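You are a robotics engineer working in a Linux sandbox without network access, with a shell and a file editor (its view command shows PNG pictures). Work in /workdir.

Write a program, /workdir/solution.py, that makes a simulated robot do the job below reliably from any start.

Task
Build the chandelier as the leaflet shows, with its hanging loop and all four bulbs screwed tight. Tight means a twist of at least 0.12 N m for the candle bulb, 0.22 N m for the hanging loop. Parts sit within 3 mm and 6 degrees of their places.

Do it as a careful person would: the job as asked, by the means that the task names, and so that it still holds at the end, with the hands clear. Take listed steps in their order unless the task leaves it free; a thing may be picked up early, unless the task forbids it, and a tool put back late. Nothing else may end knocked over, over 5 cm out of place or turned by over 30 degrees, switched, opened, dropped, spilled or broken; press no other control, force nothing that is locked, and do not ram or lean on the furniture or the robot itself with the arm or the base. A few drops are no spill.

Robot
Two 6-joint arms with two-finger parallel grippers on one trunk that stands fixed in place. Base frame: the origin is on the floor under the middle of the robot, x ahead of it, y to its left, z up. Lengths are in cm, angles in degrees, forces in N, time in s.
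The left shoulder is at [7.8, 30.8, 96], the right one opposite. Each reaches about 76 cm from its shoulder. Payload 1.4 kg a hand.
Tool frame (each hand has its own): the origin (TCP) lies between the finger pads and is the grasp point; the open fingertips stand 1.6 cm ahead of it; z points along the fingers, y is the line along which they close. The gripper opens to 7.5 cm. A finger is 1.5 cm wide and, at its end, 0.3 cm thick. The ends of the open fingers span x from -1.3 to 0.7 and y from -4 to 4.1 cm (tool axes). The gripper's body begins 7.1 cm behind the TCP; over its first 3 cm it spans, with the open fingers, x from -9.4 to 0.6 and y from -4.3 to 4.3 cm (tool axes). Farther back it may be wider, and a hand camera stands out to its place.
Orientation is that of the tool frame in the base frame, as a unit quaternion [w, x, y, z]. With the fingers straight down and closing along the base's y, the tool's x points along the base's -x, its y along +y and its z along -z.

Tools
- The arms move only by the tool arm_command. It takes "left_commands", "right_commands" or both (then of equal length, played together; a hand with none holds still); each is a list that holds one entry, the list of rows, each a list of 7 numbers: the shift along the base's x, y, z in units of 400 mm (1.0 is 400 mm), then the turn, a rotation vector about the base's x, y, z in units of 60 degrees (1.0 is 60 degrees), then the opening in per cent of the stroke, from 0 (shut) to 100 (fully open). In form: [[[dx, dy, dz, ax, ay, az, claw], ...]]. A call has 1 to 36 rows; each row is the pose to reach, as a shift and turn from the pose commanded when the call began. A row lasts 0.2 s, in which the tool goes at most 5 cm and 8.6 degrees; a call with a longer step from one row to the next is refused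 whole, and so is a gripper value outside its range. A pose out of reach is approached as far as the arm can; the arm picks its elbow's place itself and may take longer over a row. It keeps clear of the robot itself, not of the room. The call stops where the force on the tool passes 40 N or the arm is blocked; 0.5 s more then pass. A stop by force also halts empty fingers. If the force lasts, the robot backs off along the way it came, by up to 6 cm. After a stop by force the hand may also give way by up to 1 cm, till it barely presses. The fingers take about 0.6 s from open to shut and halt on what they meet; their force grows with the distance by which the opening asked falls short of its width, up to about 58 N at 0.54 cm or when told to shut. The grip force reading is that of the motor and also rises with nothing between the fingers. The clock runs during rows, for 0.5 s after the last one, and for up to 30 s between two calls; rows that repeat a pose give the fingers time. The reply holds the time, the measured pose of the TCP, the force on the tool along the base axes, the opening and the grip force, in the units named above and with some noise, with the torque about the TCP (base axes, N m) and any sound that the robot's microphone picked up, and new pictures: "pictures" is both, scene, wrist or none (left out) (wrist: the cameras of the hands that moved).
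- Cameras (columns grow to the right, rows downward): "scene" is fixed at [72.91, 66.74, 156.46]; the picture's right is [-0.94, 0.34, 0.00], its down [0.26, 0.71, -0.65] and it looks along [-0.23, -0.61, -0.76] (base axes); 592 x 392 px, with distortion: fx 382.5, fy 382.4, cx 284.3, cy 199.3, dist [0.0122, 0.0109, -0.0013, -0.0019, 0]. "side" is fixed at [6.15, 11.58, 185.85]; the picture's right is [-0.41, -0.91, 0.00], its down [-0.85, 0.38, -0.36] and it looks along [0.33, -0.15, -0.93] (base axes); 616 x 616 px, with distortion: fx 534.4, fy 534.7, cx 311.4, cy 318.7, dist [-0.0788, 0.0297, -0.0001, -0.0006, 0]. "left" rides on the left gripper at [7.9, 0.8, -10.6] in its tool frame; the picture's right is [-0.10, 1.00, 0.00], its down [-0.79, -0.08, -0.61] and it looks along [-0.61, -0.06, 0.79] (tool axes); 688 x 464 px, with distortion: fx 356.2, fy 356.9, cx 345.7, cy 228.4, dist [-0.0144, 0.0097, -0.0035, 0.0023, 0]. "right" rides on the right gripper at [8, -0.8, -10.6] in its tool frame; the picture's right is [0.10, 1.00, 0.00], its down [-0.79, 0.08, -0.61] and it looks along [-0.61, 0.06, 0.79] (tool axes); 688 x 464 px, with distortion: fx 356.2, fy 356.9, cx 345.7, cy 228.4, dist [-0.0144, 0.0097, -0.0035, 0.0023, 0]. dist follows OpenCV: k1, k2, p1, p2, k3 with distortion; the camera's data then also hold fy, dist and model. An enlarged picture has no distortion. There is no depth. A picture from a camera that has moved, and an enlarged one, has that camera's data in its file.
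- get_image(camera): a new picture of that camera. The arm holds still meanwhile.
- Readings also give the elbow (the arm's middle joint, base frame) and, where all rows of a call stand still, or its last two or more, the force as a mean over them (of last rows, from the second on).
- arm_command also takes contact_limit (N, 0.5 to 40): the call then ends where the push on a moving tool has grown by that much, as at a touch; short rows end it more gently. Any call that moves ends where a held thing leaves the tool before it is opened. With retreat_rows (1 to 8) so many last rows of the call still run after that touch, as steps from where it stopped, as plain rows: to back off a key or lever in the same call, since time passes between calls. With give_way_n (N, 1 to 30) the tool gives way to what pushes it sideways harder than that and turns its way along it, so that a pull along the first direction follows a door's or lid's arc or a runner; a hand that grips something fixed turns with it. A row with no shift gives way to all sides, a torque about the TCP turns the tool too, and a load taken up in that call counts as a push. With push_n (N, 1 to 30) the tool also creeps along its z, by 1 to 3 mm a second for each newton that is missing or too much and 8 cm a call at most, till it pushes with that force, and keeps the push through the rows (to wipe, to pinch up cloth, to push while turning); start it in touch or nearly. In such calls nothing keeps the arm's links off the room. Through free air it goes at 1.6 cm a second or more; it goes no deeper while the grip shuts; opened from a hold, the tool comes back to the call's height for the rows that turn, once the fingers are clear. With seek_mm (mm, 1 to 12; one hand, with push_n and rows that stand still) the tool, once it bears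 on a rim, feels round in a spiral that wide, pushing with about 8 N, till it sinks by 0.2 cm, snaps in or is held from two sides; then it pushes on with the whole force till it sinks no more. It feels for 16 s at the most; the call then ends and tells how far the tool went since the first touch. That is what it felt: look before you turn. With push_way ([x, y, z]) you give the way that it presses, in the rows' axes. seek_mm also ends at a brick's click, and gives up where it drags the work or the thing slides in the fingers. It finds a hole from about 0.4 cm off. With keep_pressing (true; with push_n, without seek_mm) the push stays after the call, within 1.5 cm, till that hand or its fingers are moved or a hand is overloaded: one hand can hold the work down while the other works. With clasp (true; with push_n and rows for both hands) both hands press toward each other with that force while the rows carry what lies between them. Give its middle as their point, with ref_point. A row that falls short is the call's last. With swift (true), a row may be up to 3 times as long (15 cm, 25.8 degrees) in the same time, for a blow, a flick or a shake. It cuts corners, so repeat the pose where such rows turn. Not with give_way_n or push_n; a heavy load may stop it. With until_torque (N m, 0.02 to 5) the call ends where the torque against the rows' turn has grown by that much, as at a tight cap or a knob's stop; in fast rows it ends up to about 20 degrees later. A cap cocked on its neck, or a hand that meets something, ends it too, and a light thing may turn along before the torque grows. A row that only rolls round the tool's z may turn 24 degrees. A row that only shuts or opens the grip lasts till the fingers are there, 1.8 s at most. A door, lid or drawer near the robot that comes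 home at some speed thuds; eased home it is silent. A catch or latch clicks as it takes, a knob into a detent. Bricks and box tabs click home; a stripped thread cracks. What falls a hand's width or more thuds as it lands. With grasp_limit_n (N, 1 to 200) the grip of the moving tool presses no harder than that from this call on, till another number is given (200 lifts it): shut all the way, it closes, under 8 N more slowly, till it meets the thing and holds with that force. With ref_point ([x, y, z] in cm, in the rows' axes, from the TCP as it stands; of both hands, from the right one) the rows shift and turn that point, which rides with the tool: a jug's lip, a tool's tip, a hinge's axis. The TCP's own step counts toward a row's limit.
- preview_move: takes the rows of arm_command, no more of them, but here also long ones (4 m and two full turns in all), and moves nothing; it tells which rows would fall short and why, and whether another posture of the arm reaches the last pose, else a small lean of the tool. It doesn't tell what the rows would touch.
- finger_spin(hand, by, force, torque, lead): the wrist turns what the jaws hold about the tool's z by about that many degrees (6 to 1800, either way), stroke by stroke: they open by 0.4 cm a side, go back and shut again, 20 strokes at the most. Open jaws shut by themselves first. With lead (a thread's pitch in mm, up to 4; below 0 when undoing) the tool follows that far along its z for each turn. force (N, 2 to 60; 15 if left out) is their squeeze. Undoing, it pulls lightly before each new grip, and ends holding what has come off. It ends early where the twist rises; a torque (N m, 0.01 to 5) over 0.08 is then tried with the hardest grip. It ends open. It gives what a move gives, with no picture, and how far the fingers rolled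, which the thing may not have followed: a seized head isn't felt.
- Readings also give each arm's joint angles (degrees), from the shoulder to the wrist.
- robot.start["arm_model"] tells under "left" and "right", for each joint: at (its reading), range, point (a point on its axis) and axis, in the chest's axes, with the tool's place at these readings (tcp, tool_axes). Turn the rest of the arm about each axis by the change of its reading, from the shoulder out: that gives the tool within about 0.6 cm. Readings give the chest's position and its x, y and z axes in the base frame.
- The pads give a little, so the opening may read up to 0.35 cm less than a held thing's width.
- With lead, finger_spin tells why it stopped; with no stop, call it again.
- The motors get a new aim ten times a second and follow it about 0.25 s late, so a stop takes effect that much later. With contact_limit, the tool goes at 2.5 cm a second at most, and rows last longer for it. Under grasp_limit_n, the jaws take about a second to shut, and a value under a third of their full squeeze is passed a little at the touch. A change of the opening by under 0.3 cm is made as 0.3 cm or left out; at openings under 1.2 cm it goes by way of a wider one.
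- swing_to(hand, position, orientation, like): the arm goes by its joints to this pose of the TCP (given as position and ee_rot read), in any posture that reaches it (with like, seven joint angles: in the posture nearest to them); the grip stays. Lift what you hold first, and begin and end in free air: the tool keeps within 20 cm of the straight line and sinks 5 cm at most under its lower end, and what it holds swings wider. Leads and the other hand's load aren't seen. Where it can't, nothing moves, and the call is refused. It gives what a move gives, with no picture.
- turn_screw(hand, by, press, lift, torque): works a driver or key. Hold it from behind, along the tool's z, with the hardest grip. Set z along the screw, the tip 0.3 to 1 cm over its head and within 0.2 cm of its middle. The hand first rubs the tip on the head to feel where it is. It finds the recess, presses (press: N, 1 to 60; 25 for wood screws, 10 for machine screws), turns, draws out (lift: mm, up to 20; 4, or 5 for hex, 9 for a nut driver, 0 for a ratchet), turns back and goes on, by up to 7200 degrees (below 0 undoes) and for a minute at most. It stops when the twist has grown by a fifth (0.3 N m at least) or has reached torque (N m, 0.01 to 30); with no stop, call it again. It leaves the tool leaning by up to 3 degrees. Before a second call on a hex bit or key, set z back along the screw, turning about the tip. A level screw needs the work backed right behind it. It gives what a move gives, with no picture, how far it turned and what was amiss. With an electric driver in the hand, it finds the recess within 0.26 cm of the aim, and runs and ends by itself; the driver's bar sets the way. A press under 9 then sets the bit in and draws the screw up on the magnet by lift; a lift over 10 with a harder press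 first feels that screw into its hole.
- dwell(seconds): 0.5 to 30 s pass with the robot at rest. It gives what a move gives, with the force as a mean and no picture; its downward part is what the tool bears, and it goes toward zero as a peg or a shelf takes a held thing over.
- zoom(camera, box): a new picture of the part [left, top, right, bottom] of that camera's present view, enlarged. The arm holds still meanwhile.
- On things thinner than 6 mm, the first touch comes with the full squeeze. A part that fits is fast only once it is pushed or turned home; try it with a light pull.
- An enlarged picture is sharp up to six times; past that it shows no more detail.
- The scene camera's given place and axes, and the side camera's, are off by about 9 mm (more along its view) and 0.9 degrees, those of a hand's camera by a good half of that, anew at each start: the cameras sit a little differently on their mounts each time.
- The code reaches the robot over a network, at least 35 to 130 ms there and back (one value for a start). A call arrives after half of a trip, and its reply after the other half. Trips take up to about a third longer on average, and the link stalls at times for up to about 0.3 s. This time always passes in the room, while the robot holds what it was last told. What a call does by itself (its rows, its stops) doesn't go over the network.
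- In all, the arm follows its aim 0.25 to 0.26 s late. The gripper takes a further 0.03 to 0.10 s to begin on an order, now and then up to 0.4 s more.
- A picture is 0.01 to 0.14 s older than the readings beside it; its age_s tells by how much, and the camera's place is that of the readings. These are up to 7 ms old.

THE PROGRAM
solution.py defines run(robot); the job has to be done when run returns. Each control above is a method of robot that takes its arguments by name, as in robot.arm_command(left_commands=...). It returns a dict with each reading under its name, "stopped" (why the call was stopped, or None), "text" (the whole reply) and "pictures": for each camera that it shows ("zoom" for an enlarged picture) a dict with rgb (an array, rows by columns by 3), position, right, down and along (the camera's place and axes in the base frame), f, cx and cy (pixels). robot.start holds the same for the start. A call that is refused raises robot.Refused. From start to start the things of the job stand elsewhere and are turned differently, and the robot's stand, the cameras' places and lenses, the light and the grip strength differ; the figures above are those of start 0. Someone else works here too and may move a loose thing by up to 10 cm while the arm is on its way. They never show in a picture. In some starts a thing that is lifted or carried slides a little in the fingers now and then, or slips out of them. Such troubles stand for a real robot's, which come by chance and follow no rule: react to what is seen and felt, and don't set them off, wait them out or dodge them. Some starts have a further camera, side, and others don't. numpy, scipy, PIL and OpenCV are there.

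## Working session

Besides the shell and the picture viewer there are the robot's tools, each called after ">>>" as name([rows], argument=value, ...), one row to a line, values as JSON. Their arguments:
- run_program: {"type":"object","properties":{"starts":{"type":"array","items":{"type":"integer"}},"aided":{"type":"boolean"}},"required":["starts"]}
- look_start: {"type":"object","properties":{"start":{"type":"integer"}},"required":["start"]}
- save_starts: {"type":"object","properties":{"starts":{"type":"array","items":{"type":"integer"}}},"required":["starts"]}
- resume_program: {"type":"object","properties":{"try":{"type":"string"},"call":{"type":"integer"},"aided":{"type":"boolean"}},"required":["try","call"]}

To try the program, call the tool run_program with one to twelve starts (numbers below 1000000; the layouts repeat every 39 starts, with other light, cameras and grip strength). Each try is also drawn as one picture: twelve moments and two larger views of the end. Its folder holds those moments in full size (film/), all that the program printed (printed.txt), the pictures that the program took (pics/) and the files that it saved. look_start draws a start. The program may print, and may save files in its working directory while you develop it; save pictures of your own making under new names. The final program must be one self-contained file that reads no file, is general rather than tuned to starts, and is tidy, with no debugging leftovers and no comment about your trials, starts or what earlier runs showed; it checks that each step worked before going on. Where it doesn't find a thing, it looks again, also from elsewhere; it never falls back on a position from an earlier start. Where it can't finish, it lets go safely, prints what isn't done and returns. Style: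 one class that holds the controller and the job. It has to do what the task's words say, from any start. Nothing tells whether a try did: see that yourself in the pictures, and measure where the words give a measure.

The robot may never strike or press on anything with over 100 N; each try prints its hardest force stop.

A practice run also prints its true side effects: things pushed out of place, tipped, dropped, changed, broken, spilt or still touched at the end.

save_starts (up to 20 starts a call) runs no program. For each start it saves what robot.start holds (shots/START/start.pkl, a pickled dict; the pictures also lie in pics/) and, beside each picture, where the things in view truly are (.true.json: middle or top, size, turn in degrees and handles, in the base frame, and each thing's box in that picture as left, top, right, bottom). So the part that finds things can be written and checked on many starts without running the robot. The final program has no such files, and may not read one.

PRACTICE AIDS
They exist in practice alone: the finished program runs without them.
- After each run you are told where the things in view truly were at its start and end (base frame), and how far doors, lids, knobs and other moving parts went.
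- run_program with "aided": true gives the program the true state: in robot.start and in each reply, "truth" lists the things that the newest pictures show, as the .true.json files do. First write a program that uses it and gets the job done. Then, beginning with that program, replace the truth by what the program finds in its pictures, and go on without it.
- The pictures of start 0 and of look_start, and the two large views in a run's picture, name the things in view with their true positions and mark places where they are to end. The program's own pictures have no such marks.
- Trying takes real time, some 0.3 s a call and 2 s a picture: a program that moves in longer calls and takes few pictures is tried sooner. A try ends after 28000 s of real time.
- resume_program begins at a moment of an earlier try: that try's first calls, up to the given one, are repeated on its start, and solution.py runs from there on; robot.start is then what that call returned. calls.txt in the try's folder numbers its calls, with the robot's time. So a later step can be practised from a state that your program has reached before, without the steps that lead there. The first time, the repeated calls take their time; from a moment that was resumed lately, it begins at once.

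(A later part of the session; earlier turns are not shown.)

View /tmp/m.png

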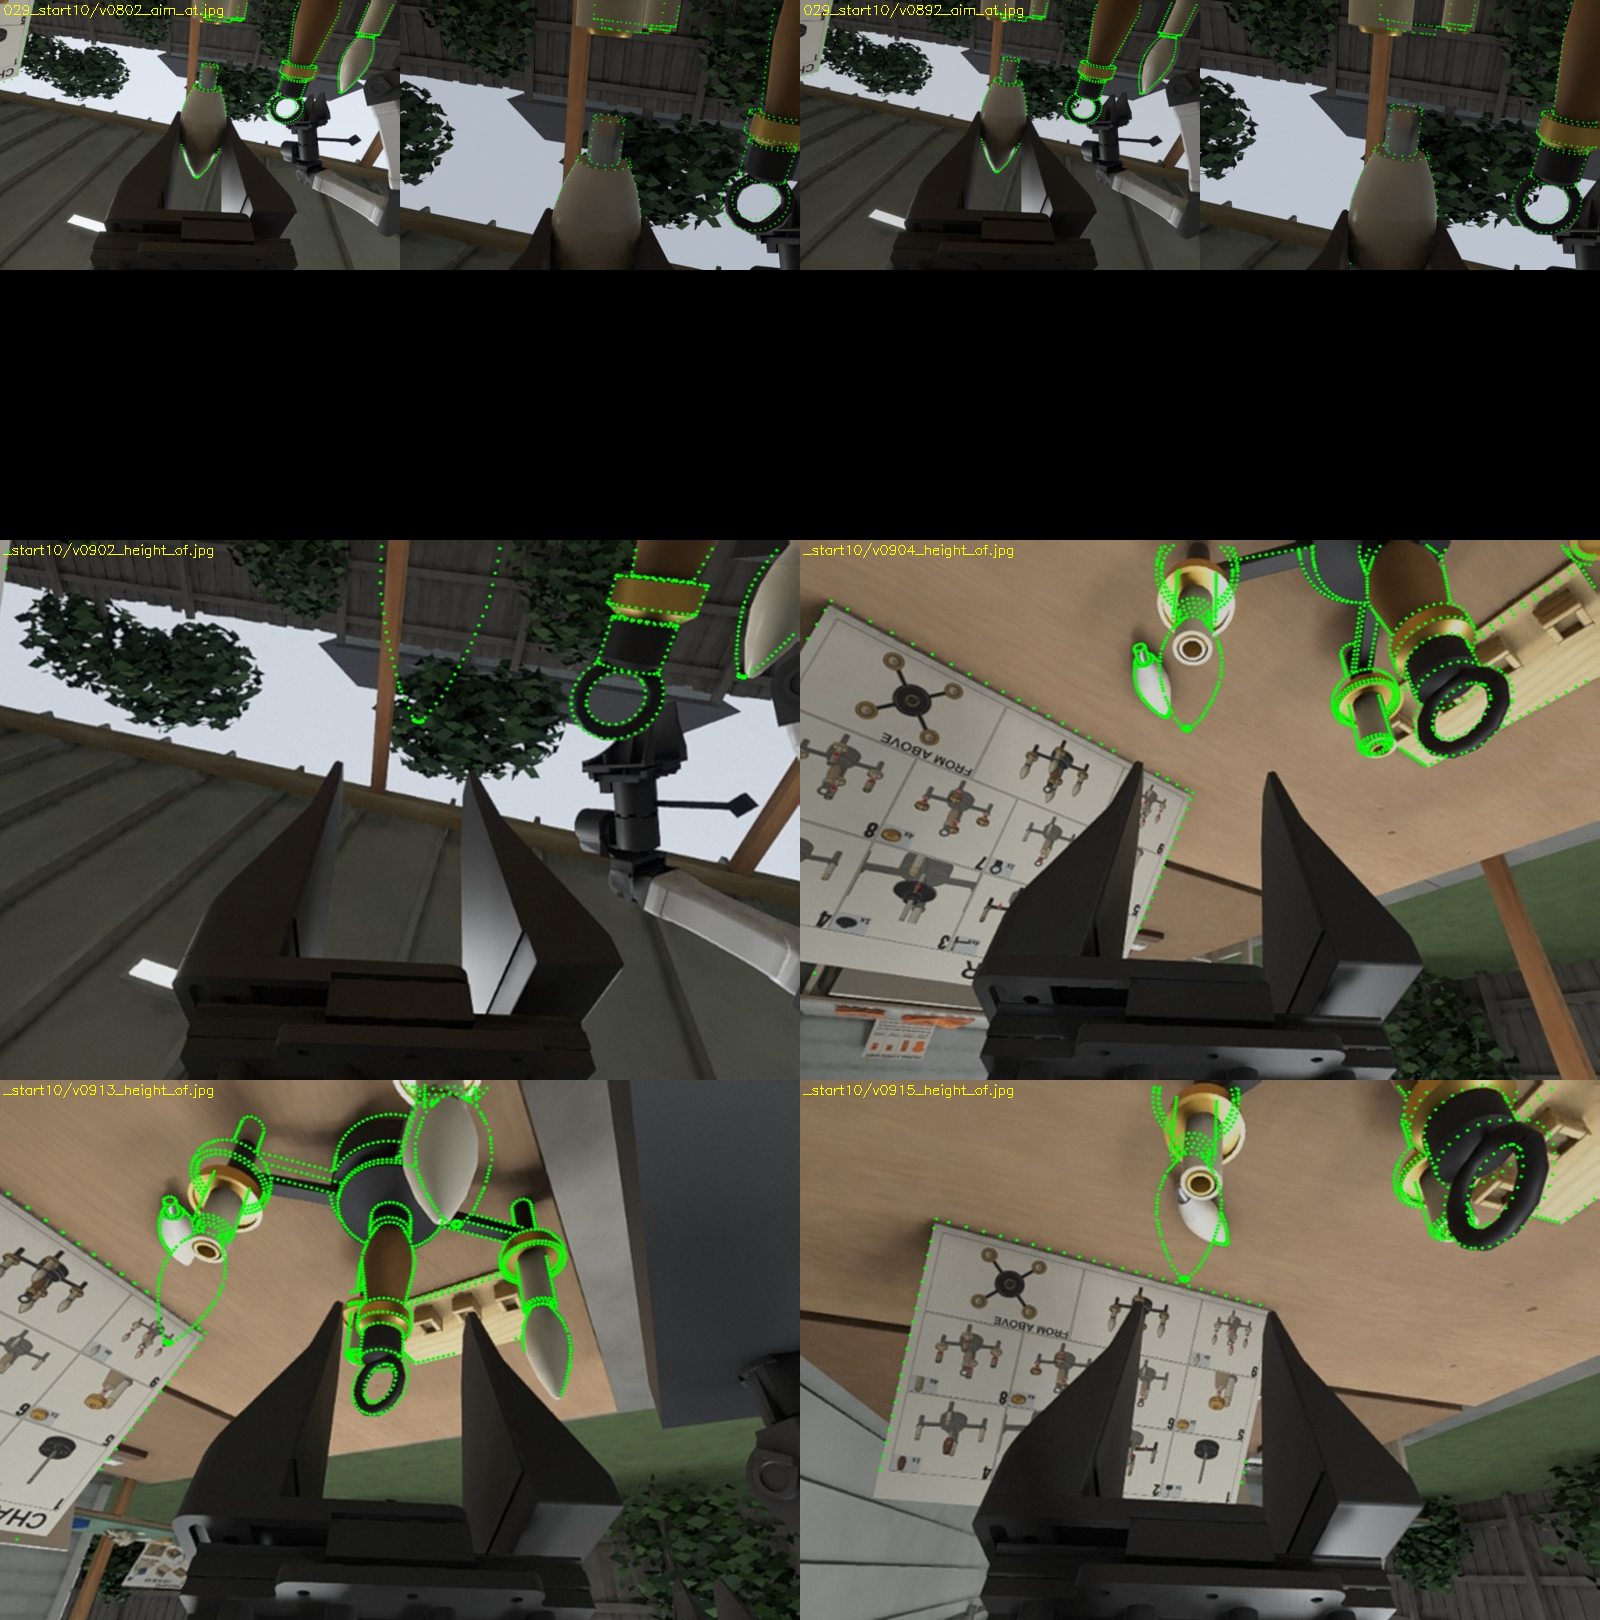

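View /workdir/runs/029_start10/film.png

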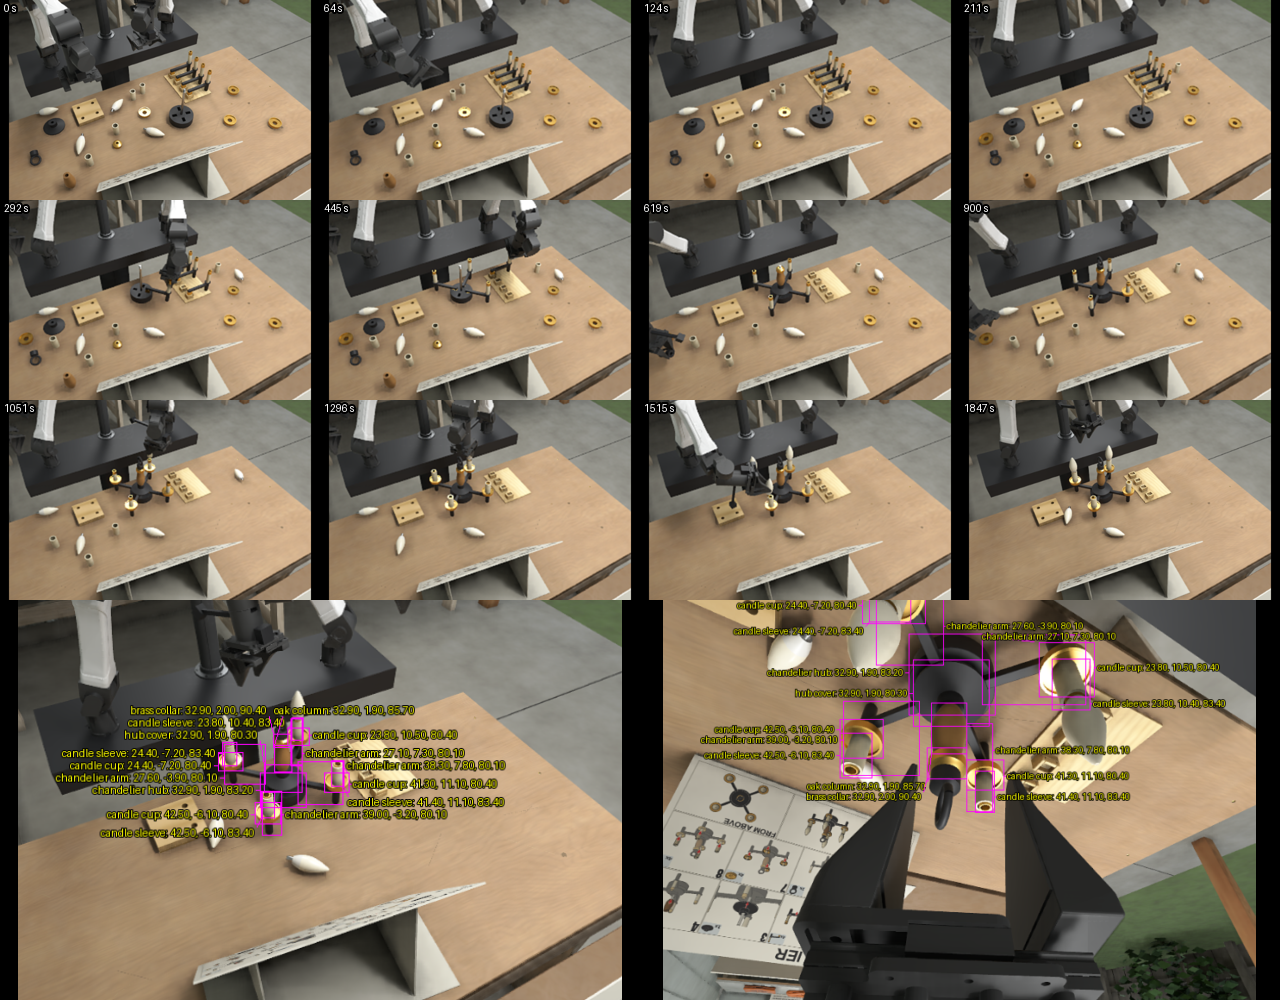

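```bash
cd /workdir/dev; grep -n "stopped in row" ../runs/02[5-9]_*/log.txt | grep '!' | cut -c1-200; cat rp.py | head -80; cat ../src/d_arm.py
```

```text
../runs/025_start1/log.txt:309: 194  398.4   ! stopped in row 4 (right hand): the held thing left the tool; the commanded pose is now the measured one stopped in row 4 (right hand): the held thing lef
../runs/025_start3/log.txt:561: 335  662.7    ! stopped in row 22 (left hand): the torque grew by the amount asked; the commanded pose is now the measured one stopped in row 22 (left hand): the torque
../runs/025_start3/log.txt:583: 352  729.5    ! stopped in row 3 (left hand): the torque grew by the amount asked; the commanded pose is now the measured one stopped in row 3 (left hand): the torque g
../runs/025_start3/log.txt:590: 357  741.4    ! stopped in row 28 (left hand): the held thing left the tool; the commanded pose is now the measured one stopped in row 28 (left hand): the held thing le
../runs/025_start3/log.txt:597: 362  752.8    ! stopped in row 3 (left hand): the torque grew by the amount asked; the commanded pose is now the measured one stopped in row 3 (left hand): the torque g
../runs/025_start3/log.txt:604: 367  760.8    ! stopped in row 9 (left hand): the torque grew by the amount asked; the commanded pose is now the measured one stopped in row 9 (left hand): the torque g
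../runs/025_start3/log.txt:743: 503 1091.2    ! stopped in row 8 (left hand): the held thing left the tool; the commanded pose is now the measured one stopped in row 8 (left hand): the held thing left
../runs/025_start3/log.txt:760: 516 1130.8    ! stopped in row 14 (left hand): the held thing left the tool; the commanded pose is now the measured one stopped in row 14 (left hand): the held thing le
../runs/025_start5/log.txt:433: 261  478.1    ! stopped in row 9 (right hand): the held thing left the tool; the commanded pose is now the measured one stopped in row 9 (right hand): the held thing le
../runs/026_start0/log.txt:604: 339  781.0    ! stopped in row 3 (left hand): the torque grew by the amount asked; the commanded pose is now the measured one stopped in row 3 (left hand): the torque g
../runs/026_start0/log.txt:611: 344  791.5    ! stopped in row 25 (left hand): the torque grew by the amount asked; the commanded pose is now the measured one stopped in row 25 (left hand): the torque
../runs/026_start0/log.txt:623: 353  821.5    ! stopped in row 9 (left hand): the held thing left the tool; the commanded pose is now the measured one stopped in row 9 (left hand): the held thing left
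../runs/026_start0/log.txt:630: 358  827.9    ! stopped in row 5 (left hand): the held thing left the tool; the commanded pose is now the measured one stopped in row 5 (left hand): the held thing left
../runs/026_start0/log.txt:677: 380  882.7    ! stopped in row 25 (left hand): the held thing left the tool; the commanded pose is now the measured one stopped in row 25 (left hand): the held thing le
../runs/026_start0/log.txt:719: 401  931.2    ! stopped in row 22 (left hand): the held thing left the tool; the commanded pose is now the measured one stopped in row 22 (left hand): the held thing le
../runs/026_start0/log.txt:726: 406  943.8    ! stopped in row 8 (left hand): the torque grew by the amount asked; the commanded pose is now the measured one stopped in row 8 (left hand): the torque g
../runs/026_start0/log.txt:738: 415  968.1    ! stopped in row 9 (left hand): the held thing left the tool; the commanded pose is now the measured one stopped in row 9 (left hand): the held thing left
../runs/026_start0/log.txt:815: 491 1142.5    ! stopped in row 11 (right hand): the torque grew by the amount asked; the commanded pose is now the measured one stopped in row 11 (right hand): the torq
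../runs/026_start0/log.txt:822: 496 1153.6    ! stopped in row 20 (right hand): the held thing left the tool; the commanded pose is now the measured one stopped in row 20 (right hand): the held thing 
../runs/026_start11/log.txt:543: 314  722.1    ! stopped in row 9 (left hand): the held thing left the tool; the commanded pose is now the measured one stopped in row 9 (left hand): the held thing lef
../runs/026_start11/log.txt:550: 319  731.8    ! stopped in row 20 (left hand): the held thing left the tool; the commanded pose is now the measured one stopped in row 20 (left hand): the held thing l
../runs/026_start11/log.txt:557: 324  745.2    ! stopped in row 8 (left hand): the torque grew by the amount asked; the commanded pose is now the measured one stopped in row 8 (left hand): the torque 
../runs/026_start11/log.txt:569: 333  767.5    ! stopped in row 4 (left hand): the torque grew by the amount asked; the commanded pose is now the measured one stopped in row 4 (left hand): the torque 
../runs/026_start11/log.txt:718: 472 1070.1    ! stopped in row 9 (left hand): the held thing left the tool; the commanded pose is now the measured one stopped in row 9 (left hand): the held thing lef
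../runs/026_start11/log.txt:725: 477 1077.8    ! stopped in row 9 (left hand): the held thing left the tool; the commanded pose is now the measured one stopped in row 9 (left hand): the held thing lef
../runs/026_start11/log.txt:732: 482 1091.4    ! stopped in row 12 (left hand): the torque grew by the amount asked; the commanded pose is now the measured one stopped in row 12 (left hand): the torqu
../runs/026_start11/log.txt:739: 487 1098.8    ! stopped in row 5 (left hand): the torque grew by the amount asked; the commanded pose is now the measured one stopped in row 5 (left hand): the torque 
../runs/026_start11/log.txt:746: 492 1104.5    ! stopped in row 3 (left hand): the torque grew by the amount asked; the commanded pose is now the measured one stopped in row 3 (left hand): the torque 
../runs/026_start11/log.txt:826: 569 1290.2    ! stopped in row 8 (left hand): the held thing left the tool; the commanded pose is now the measured one stopped in row 8 (left hand): the held thing lef
../runs/026_start11/log.txt:833: 574 1296.6    ! stopped in row 7 (left hand): the held thing left the tool; the commanded pose is now the measured one stopped in row 7 (left hand): the held thing lef
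../runs/026_start11/log.txt:840: 579 1305.1    ! stopped in row 14 (left hand): the held thing left the tool; the commanded pose is now the measured one stopped in row 14 (left hand): the held thing l
../runs/026_start11/log.txt:847: 584 1318.5    ! stopped in row 8 (left hand): the torque grew by the amount asked; the commanded pose is now the measured one stopped in row 8 (left hand): the torque 
../runs/026_start11/log.txt:854: 589 1324.9    ! stopped in row 4 (left hand): the torque grew by the amount asked; the commanded pose is now the measured one stopped in row 4 (left hand): the torque 
../runs/026_start11/log.txt:871: 602 1365.7    ! stopped in row 8 (left hand): the held thing left the tool; the commanded pose is now the measured one stopped in row 8 (left hand): the held thing lef
../runs/026_start11/log.txt:878: 607 1372.2    ! stopped in row 7 (left hand): the held thing left the tool; the commanded pose is now the measured one stopped in row 7 (left hand): the held thing lef
../runs/026_start11/log.txt:885: 612 1379.8    ! stopped in row 10 (left hand): the held thing left the tool; the commanded pose is now the measured one stopped in row 10 (left hand): the held thing l
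../runs/026_start11/log.txt:892: 617 1395.0    ! stopped in row 13 (left hand): the torque grew by the amount asked; the commanded pose is now the measured one stopped in row 13 (left hand): the torqu
../runs/026_start11/log.txt:904: 626 1418.9    ! stopped in row 4 (left hand): the torque grew by the amount asked; the commanded pose is now the measured one stopped in row 4 (left hand): the torque 
../runs/026_start13/log.txt:481: 270  593.3   ! stopped in row 5 (right hand): the held thing left the tool; the commanded pose is now the measured one stopped in row 5 (right hand): the held thing le
../runs/026_start13/log.txt:636: 359  841.9    ! stopped in row 13 (right hand): the torque grew by the amount asked; the commanded pose is now the measured one stopped in row 13 (right hand): the tor
../runs/026_start13/log.txt:643: 364  850.9    ! stopped in row 16 (right hand): the torque grew by the amount asked; the commanded pose is now the measured one stopped in row 16 (right hand): the tor
../runs/026_start13/log.txt:680: 388  902.0    ! stopped in row 15 (right hand): the arm was blocked (hand on something outside); the commanded pose is now the measured one stopped in row 15 (right ha
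../runs/026_start13/log.txt:811: 502 1178.8    ! stopped in row 11 (right hand): the torque grew by the amount asked; the commanded pose is now the measured one stopped in row 11 (right hand): the tor
../runs/026_start13/log.txt:833: 519 1223.5    ! stopped in row 13 (right hand): the torque grew by the amount asked; the commanded pose is now the measured one stopped in row 13 (right hand): the tor
../runs/026_start13/log.txt:865: 544 1283.6    ! stopped in row 11 (right hand): the torque grew by the amount asked; the commanded pose is now the measured one stopped in row 11 (right hand): the tor
../runs/026_start13/log.txt:872: 549 1295.0    ! stopped in row 13 (right hand): the torque grew by the amount asked; the commanded pose is now the measured one stopped in row 13 (right hand): the tor
../runs/026_start13/log.txt:889: 562 1328.5    ! stopped in row 13 (right hand): the torque grew by the amount asked; the commanded pose is now the measured one stopped in row 13 (right hand): the tor
../runs/026_start13/log.txt:901: 571 1348.4    ! stopped in row 13 (right hand): the torque grew by the amount asked; the commanded pose is now the measured one stopped in row 13 (right hand): the tor
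../runs/026_start16/log.txt:636: 361  848.0    ! stopped in row 3 (left hand): the torque grew by the amount asked; the commanded pose is now the measured one stopped in row 3 (left hand): the torque 
../runs/026_start16/log.txt:648: 370  870.4    ! stopped in row 3 (left hand): the torque grew by the amount asked; the commanded pose is now the measured one stopped in row 3 (left hand): the torque 
../runs/026_start16/log.txt:655: 375  882.2    ! stopped in row 23 (left hand): the held thing left the tool; the commanded pose is now the measured one stopped in row 23 (left hand): the held thing l
../runs/026_start16/log.txt:662: 380  895.6    ! stopped in row 7 (left hand): the held thing left the tool; the commanded pose is now the measured one stopped in row 7 (left hand): the held thing lef
../runs/026_start16/log.txt:669: 385  904.2    ! stopped in row 9 (left hand): the held thing left the tool; the commanded pose is now the measured one stopped in row 9 (left hand): the held thing lef
../runs/026_start16/log.txt:748: 418  977.6    ! stopped in row 21 (left hand): the held thing left the tool; the commanded pose is now the measured one stopped in row 21 (left hand): the held thing l
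../runs/026_start2/log.txt:603: 338  790.2    ! stopped in row 12 (right hand): the torque grew by the amount asked; the commanded pose is now the measured one stopped in row 12 (right hand): the torq
../runs/026_start2/log.txt:610: 343  802.2    ! stopped in row 21 (right hand): the torque grew by the amount asked; the commanded pose is now the measured one stopped in row 21 (right hand): the torq
../runs/026_start6/log.txt:614: 342  784.6    ! stopped in row 5 (left hand): the torque grew by the amount asked; the commanded pose is now the measured one stopped in row 5 (left hand): the torque g
../runs/026_start6/log.txt:621: 347  797.4    ! stopped in row 27 (left hand): the held thing left the tool; the commanded pose is now the measured one stopped in row 27 (left hand): the held thing le
../runs/026_start6/log.txt:628: 352  810.0    ! stopped in row 9 (left hand): the held thing left the tool; the commanded pose is now the measured one stopped in row 9 (left hand): the held thing left
../runs/026_start6/log.txt:635: 357  816.8    ! stopped in row 8 (left hand): the held thing left the tool; the commanded pose is now the measured one stopped in row 8 (left hand): the held thing left
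../runs/026_start6/log.txt:642: 362  825.4    ! stopped in row 7 (left hand): the held thing left the tool; the commanded pose is now the measured one stopped in row 7 (left hand): the held thing left
../runs/026_start6/log.txt:649: 367  838.6    ! stopped in row 11 (left hand): the held thing left the tool; the commanded pose is now the measured one stopped in row 11 (left hand): the held thing le
../runs/026_start6/log.txt:771: 459 1046.3    ! stopped in row 7 (right hand): the torque grew by the amount asked; the commanded pose is now the measured one stopped in row 7 (right hand): the torque
../runs/026_start7/log.txt:593: 333  809.1    ! stopped in row 30 (right hand): the torque grew by the amount asked; the commanded pose is now the measured one stopped in row 30 (right hand): the torq
../runs/026_start7/log.txt:605: 342  843.2    ! stopped in row 17 (right hand): the torque grew by the amount asked; the commanded pose is now the measured one stopped in row 17 (right hand): the torq
../runs/026_start7/log.txt:622: 355  883.6    ! stopped in row 3 (right hand): the torque grew by the amount asked; the commanded pose is now the measured one stopped in row 3 (right hand): the torque
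../runs/026_start7/log.txt:780: 501 1226.6    ! stopped in row 4 (left hand): the torque grew by the amount asked; the commanded pose is now the measured one stopped in row 4 (left hand): the torque g
../runs/026_start7/log.txt:787: 506 1235.0    ! stopped in row 6 (left hand): the torque grew by the amount asked; the commanded pose is now the measured one stopped in row 6 (left hand): the torque g
../runs/026_start7/log.txt:794: 511 1241.5    ! stopped in row 5 (left hand): the torque grew by the amount asked; the commanded pose is now the measured one stopped in row 5 (left hand): the torque g
../runs/026_start7/log.txt:801: 516 1247.9    ! stopped in row 4 (left hand): the torque grew by the amount asked; the commanded pose is now the measured one stopped in row 4 (left hand): the torque g
../runs/026_start7/log.txt:808: 521 1255.5    ! stopped in row 5 (left hand): the torque grew by the amount asked; the commanded pose is now the measured one stopped in row 5 (left hand): the torque g
../runs/026_start7/log.txt:820: 530 1283.8    ! stopped in row 21 (left hand): the held thing left the tool; the commanded pose is now the measured one stopped in row 21 (left hand): the held thing le
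../runs/026_start7/log.txt:906: 612 1500.7    ! stopped in row 9 (right hand): the held thing left the tool; the commanded pose is now the measured one stopped in row 9 (right hand): the held thing le
../runs/026_start7/log.txt:913: 617 1511.3    ! stopped in row 17 (right hand): the held thing left the tool; the commanded pose is now the measured one stopped in row 17 (right hand): the held thing 
../runs/026_start7/log.txt:920: 622 1525.5    ! stopped in row 9 (right hand): the torque grew by the amount asked; the commanded pose is now the measured one stopped in row 9 (right hand): the torque
../runs/026_start7/log.txt:932: 631 1549.8    ! stopped in row 4 (right hand): the torque grew by the amount asked; the commanded pose is now the measured one stopped in row 4 (right hand): the torque
../runs/026_start7/log.txt:944: 640 1572.8    ! stopped in row 3 (right hand): the torque grew by the amount asked; the commanded pose is now the measured one stopped in row 3 (right hand): the torque
../runs/027_start15/log.txt:1516: 819 1577.3    ! stopped in row 6 (left hand): the held thing left the tool; the commanded pose is now the measured one stopped in row 6 (left hand): the held thing le
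../runs/027_start15/log.txt:1543: 830 1599.2    ! stopped in row 5 (left hand): the held thing left the tool; the commanded pose is now the measured one stopped in row 5 (left hand): the held thing le
../runs/027_start18/log.txt:1553: 841 1627.4    ! stopped in row 10 (right hand): the held thing left the tool; the commanded pose is now the measured one stopped in row 10 (right hand): the held thin
../runs/027_start18/log.txt:1555: 842 1628.5    ! stopped in row 1 (right hand): the held thing left the tool; the commanded pose is now the measured one stopped in row 1 (right hand): the held thing 
../runs/027_start18/log.txt:1584: 853 1653.7    ! stopped in row 6 (right hand): the held thing left the tool; the commanded pose is now the measured one stopped in row 6 (right hand): the held thing 
../runs/027_start40/log.txt:183: 127  297.1   ! stopped in row 5 (left hand): the held thing left the tool; the commanded pose is now the measured one stopped in row 5 (left hand): the held thing left
../runs/027_start44/log.txt:317: 180  404.7   ! stopped in row 5 (right hand): the held thing left the tool; the commanded pose is now the measured one stopped in row 5 (right hand): the held thing le
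../runs/027_start44/log.txt:1396: 755 1432.6    ! stopped in row 7 (right hand): the held thing left the tool; the commanded pose is now the measured one stopped in row 7 (right hand): the held thing 
../runs/027_start48/log.txt:1492: 805 1497.5  ! stopped in row 7 (right hand): the force on the tool passed its limit at 50 N (the readings are from after the stop); the commanded pose is now the meas
../runs/027_start48/log.txt:1547: 838 1541.3    ! stopped in row 12 (right hand): the force on the tool passed its limit at 40 N (the readings are from after the stop); the commanded pose is now the m
../runs/029_start10/log.txt:545: 783 1526.8    ! stopped in row 3 (right hand): the force on the tool passed its limit at 40 N (the readings are from after the stop); the commanded pose is now the mea
"replay helpers: from rp import *; b=at('024_start2',97); b.look(...) etc."
import sys,glob,pickle,os,json
from build import devsource
exec(devsource())
class Replay:
    class Refused(Exception): pass
    def __init__(s,run,n):
        s.start=pickle.load(open('/workdir/shots/0/start.pkl','rb'));s.rep={};s.n=n
        p=f'/workdir/runs/{run}/replies.pkl'
        if os.path.exists(p):
            with open(p,'rb') as f:
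                try:
                    while True: k,c,r=pickle.load(f);s.rep[k]=(c,r)
                except EOFError: pass
    def get(s,k):
        c,r=s.rep[k];return c,{**r,'pictures':{a:{**p,'rgb':cv2.imdecode(p['rgb'],1)} for a,p in r['pictures'].items()}}
    def __getattr__(s,name):
        def f(**k):
            s.n+=1
            if s.n not in s.rep: raise EOFError('end of record')
            c,r=s.get(s.n)
            if c!=name: raise EOFError(f'diverged at {s.n}: {name} for {c}')
            return r
        return f
def at(run,n,log=True):
    fs=sorted(f for f in glob.glob(f'/workdir/runs/{run}/state_[0-9]*.pkl') if int(os.path.basename(f)[6:10])<=n and 'screw' not in f) if n!='end' else [f'/workdir/runs/{run}/state_end.pkl']
    st=Un(open(fs[-1],'rb')).load();r=Replay(run,st.get('n',0));b=Dev(r);b.state.update(st.pop('state'));vars(b).update(st);b.depth=0;patch(b)
    b.logf=sys.stdout if log else open('/dev/null','w');CUR[0]=b;os.makedirs('/tmp/rp',exist_ok=True);os.chdir('/tmp/rp');return b
def picture(path):
    j=json.load(open(path[:-4]+'.json'));j['rgb']=cv2.imread(path)[:,:,::-1].copy();return j
# ---------------------------------------------------------------- the arms

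SIDE = {"left": 1, "right": -1}
OTHER = {"left": "right", "right": "left"}
LOWEST = np.array([-148.0, -88.0, 24.0, -88.0, 2.0, -118.0])
HIGHEST = np.array([173.0, 118.0, 175.0, 88.0, 178.0, 118.0])
UPPER_ARM, FOREARM, WRIST, HAND = 26.4, np.array([24.5, 0.0, 6.0]), 7.41, np.array([4.4, 0.0, 16.62])
STROKE = 7.5
# The joints' stiffness (N m a radian), and how far friction makes them trail (degrees, and degrees per N m of load).
STIFFNESS = np.array([80.0, 80.0, 80.0, 10.0, 10.0, 10.0])
LAG, LAG_BY_LOAD = np.array([0.18, 0.12, 0.23, 0.13, 0.34, 0.22]), np.array([0.0, 0.072, 0.04, 0.316, 0.0, 0.0])
# The errors of an arm: joint zeros (6), shift (3) and tilt (2) of its foot, sag of the pitch joints (3),
# play of the first joint, shift (3) and turn (3) of the camera on its mount.
ERROR_MEAN = np.r_[np.zeros(11), 0.04, 0.1, 0.2, 0.135, np.zeros(6)]
ERROR_SPREAD = np.r_[0.5, 0.8, 1.2, 1.8, 1.4, 2.2, 0.8, 0.4, 0.5, 0.5, 1.2, 0.03, 0.1, 0.2, 0.02,
                     0.45, 0.45, 0.45, 0.35, 0.35, 0.35]


def about(axis, angles):
    """Rotation matrices about the x (0), y (1) or z (2) axis for an array of angles."""
    angles = np.radians(np.asarray(angles, float))
    result = np.zeros(angles.shape + (3, 3))
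    i, j = (axis + 1) % 3, (axis + 2) % 3
    result[..., axis, axis] = 1
    result[..., i, i] = result[..., j, j] = np.cos(angles)
    result[..., j, i] = np.sin(angles)
    result[..., i, j] = -np.sin(angles)
    return result


def poses(places, axes):
    places, axes = np.asarray(places, float), np.asarray(axes, float)
    result = np.zeros(np.broadcast_shapes(places.shape[:-1], axes.shape[:-2]) + (4, 4))
    result[..., :3, :3], result[..., :3, 3], result[..., 3, 3] = axes, places, 1
    return result


def foot(hand):
    return np.array([6.0, 30.0 * SIDE[hand], 96.0])


def links(hand, joints):
    """The frames of upper arm, forearm, wrist and tool for joint angles (any leading dimensions)."""
    q = np.moveaxis(np.asarray(joints, float), -1, 0)
    side = SIDE[hand]
    slew = about(2, -side * q[0])
    upper = slew @ about(1, q[1])
    fore = upper @ about(1, q[2] - 90)
    wrist = fore @ about(1, q[3] - 90)
    tool = wrist @ about(0, side * (q[4] - 90)) @ about(2, side * q[5]) @ DOWN
    shoulder = foot(hand) + 2.0 * slew[..., 0]
    elbow = shoulder + UPPER_ARM * upper[..., 2]
    pitch = elbow + fore @ FOREARM
    knuckle = pitch - WRIST * wrist[..., 2]
    return poses(shoulder, upper), poses(elbow, fore), poses(pitch, wrist), poses(knuckle + tool @ HAND, tool)


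def joints_for(hand, tool):
    """Joint angles for tool poses; past the arm's reach the elbow's angle falls below its range."""
    side = SIDE[hand]
    knuckle = tool[..., :3, 3] - tool[..., :3, :3] @ HAND - foot(hand)
    slew = np.degrees(np.arctan2(knuckle[..., 1], knuckle[..., 0]))
    local = about(2, -slew) @ tool[..., :3, :3] @ DOWN
    pitch = np.arctan2(local[..., 0, 2], local[..., 2, 2])
    yaw = -np.arcsin(np.clip(local[..., 1, 2], -1, 1))
    roll = np.arctan2(local[..., 1, 0], local[..., 1, 1])
    out = np.hypot(knuckle[..., 0], knuckle[..., 1]) - 2.0 + WRIST * np.sin(pitch)
    up = knuckle[..., 2] + WRIST * np.cos(pitch)
    span = np.hypot(out, up)
    cosine = (UPPER_ARM ** 2 + span ** 2 - FOREARM @ FOREARM) / (2 * UPPER_ARM * span)
    lean = np.arctan2(out, up) - np.arccos(np.clip(cosine, -1, 1))
    fore = np.arctan2(FOREARM[2], FOREARM[0]) - np.arctan2(up - UPPER_ARM * np.cos(lean), out - UPPER_ARM * np.sin(lean))
    angles = np.degrees([lean, fore - lean, pitch - fore, side * yaw, side * roll])
    return np.stack([-side * slew, angles[0], wrap(angles[1]) + 90, wrap(angles[2] + 90), angles[3] + 90, angles[4]], -1)


def joint_room(joints):
    return np.minimum(joints - LOWEST, HIGHEST - joints).min(-1)


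def weight_torques(hand, joints):
    """The torques (N m) with which the arm's own weight loads its joints."""
    upper, fore, wrist, tool = links(hand, joints)
    places = [frame[..., :3, 3] for frame in (upper, fore, wrist)] + [tool[..., :3, 3] - tool[..., :3, :3] @ (HAND - 3 * Z)]
    out = [(place * about(2, -SIDE[hand] * joints[..., 0])[..., 0]).sum(-1) * 0.098 for place in places]
    masses = [(1.4, (out[0] + out[1]) / 2), (0.9, (out[1] + out[2]) / 2), (0.4, out[2]), (0.9, out[3])]
    torques = np.zeros(np.shape(joints))
    for k, first in enumerate((0, 1, 3)):
        torques[..., k + 1] = sum(mass * (place - out[k]) for mass, place in masses[first:])
    return torques


def joint_errors(hand, joints, errors, play):
    """How far the joints truly stand from their readings."""
    return errors[:6] + np.r_[0, errors[11:14], 0, 0] * weight_torques(hand, joints) - np.eye(6)[0] * errors[14] * play


def joint_commands(hand, path, sides, loads):
    """What to command so that the soft joints follow a path from these sides under loads.

    A load is a point in the tool frame and the force (N, for each row or for all) that the tool exerts there."""
    changes = (links(hand, path[:, None] + np.eye(6))[3] - links(hand, path)[3][:, None])[..., :3, :]
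    torques = sum(np.degrees((changes @ np.r_[point, 1] * force[..., None, :]).sum(-1)) / 100 for point, force in loads)
    lag = LAG + LAG_BY_LOAD * np.abs(weight_torques(hand, path) - torques)
    return np.clip(path + np.degrees(torques / STIFFNESS) + sides * lag, LOWEST - 1, HIGHEST + 1)


def foot_error(hand, errors):
    return nudge(pose(foot(hand)), np.r_[errors[6:11], 0]) @ pose(-foot(hand))


def true_tool(hand, joints, errors, play=0.0):
    """Where the tool truly is at these joint readings."""
    return foot_error(hand, errors) @ links(hand, joints + joint_errors(hand, joints, errors, play))[3]


def readings_for(hand, tool, errors, play=0.0):
    """The joint readings at which the tool truly has these poses."""
    joints = joints_for(hand, inverse(foot_error(hand, errors)) @ tool)
    return joints - joint_errors(hand, joints - errors[:6], errors, play)


def aim(yaw, tilt=0.0, lean=0.0):
    """Tool axes: fingers down, tilted forward along the heading yaw, and leant about that heading."""
    return about(2, yaw) @ about(0, lean) @ about(1, -np.asarray(tilt)) @ DOWN
```

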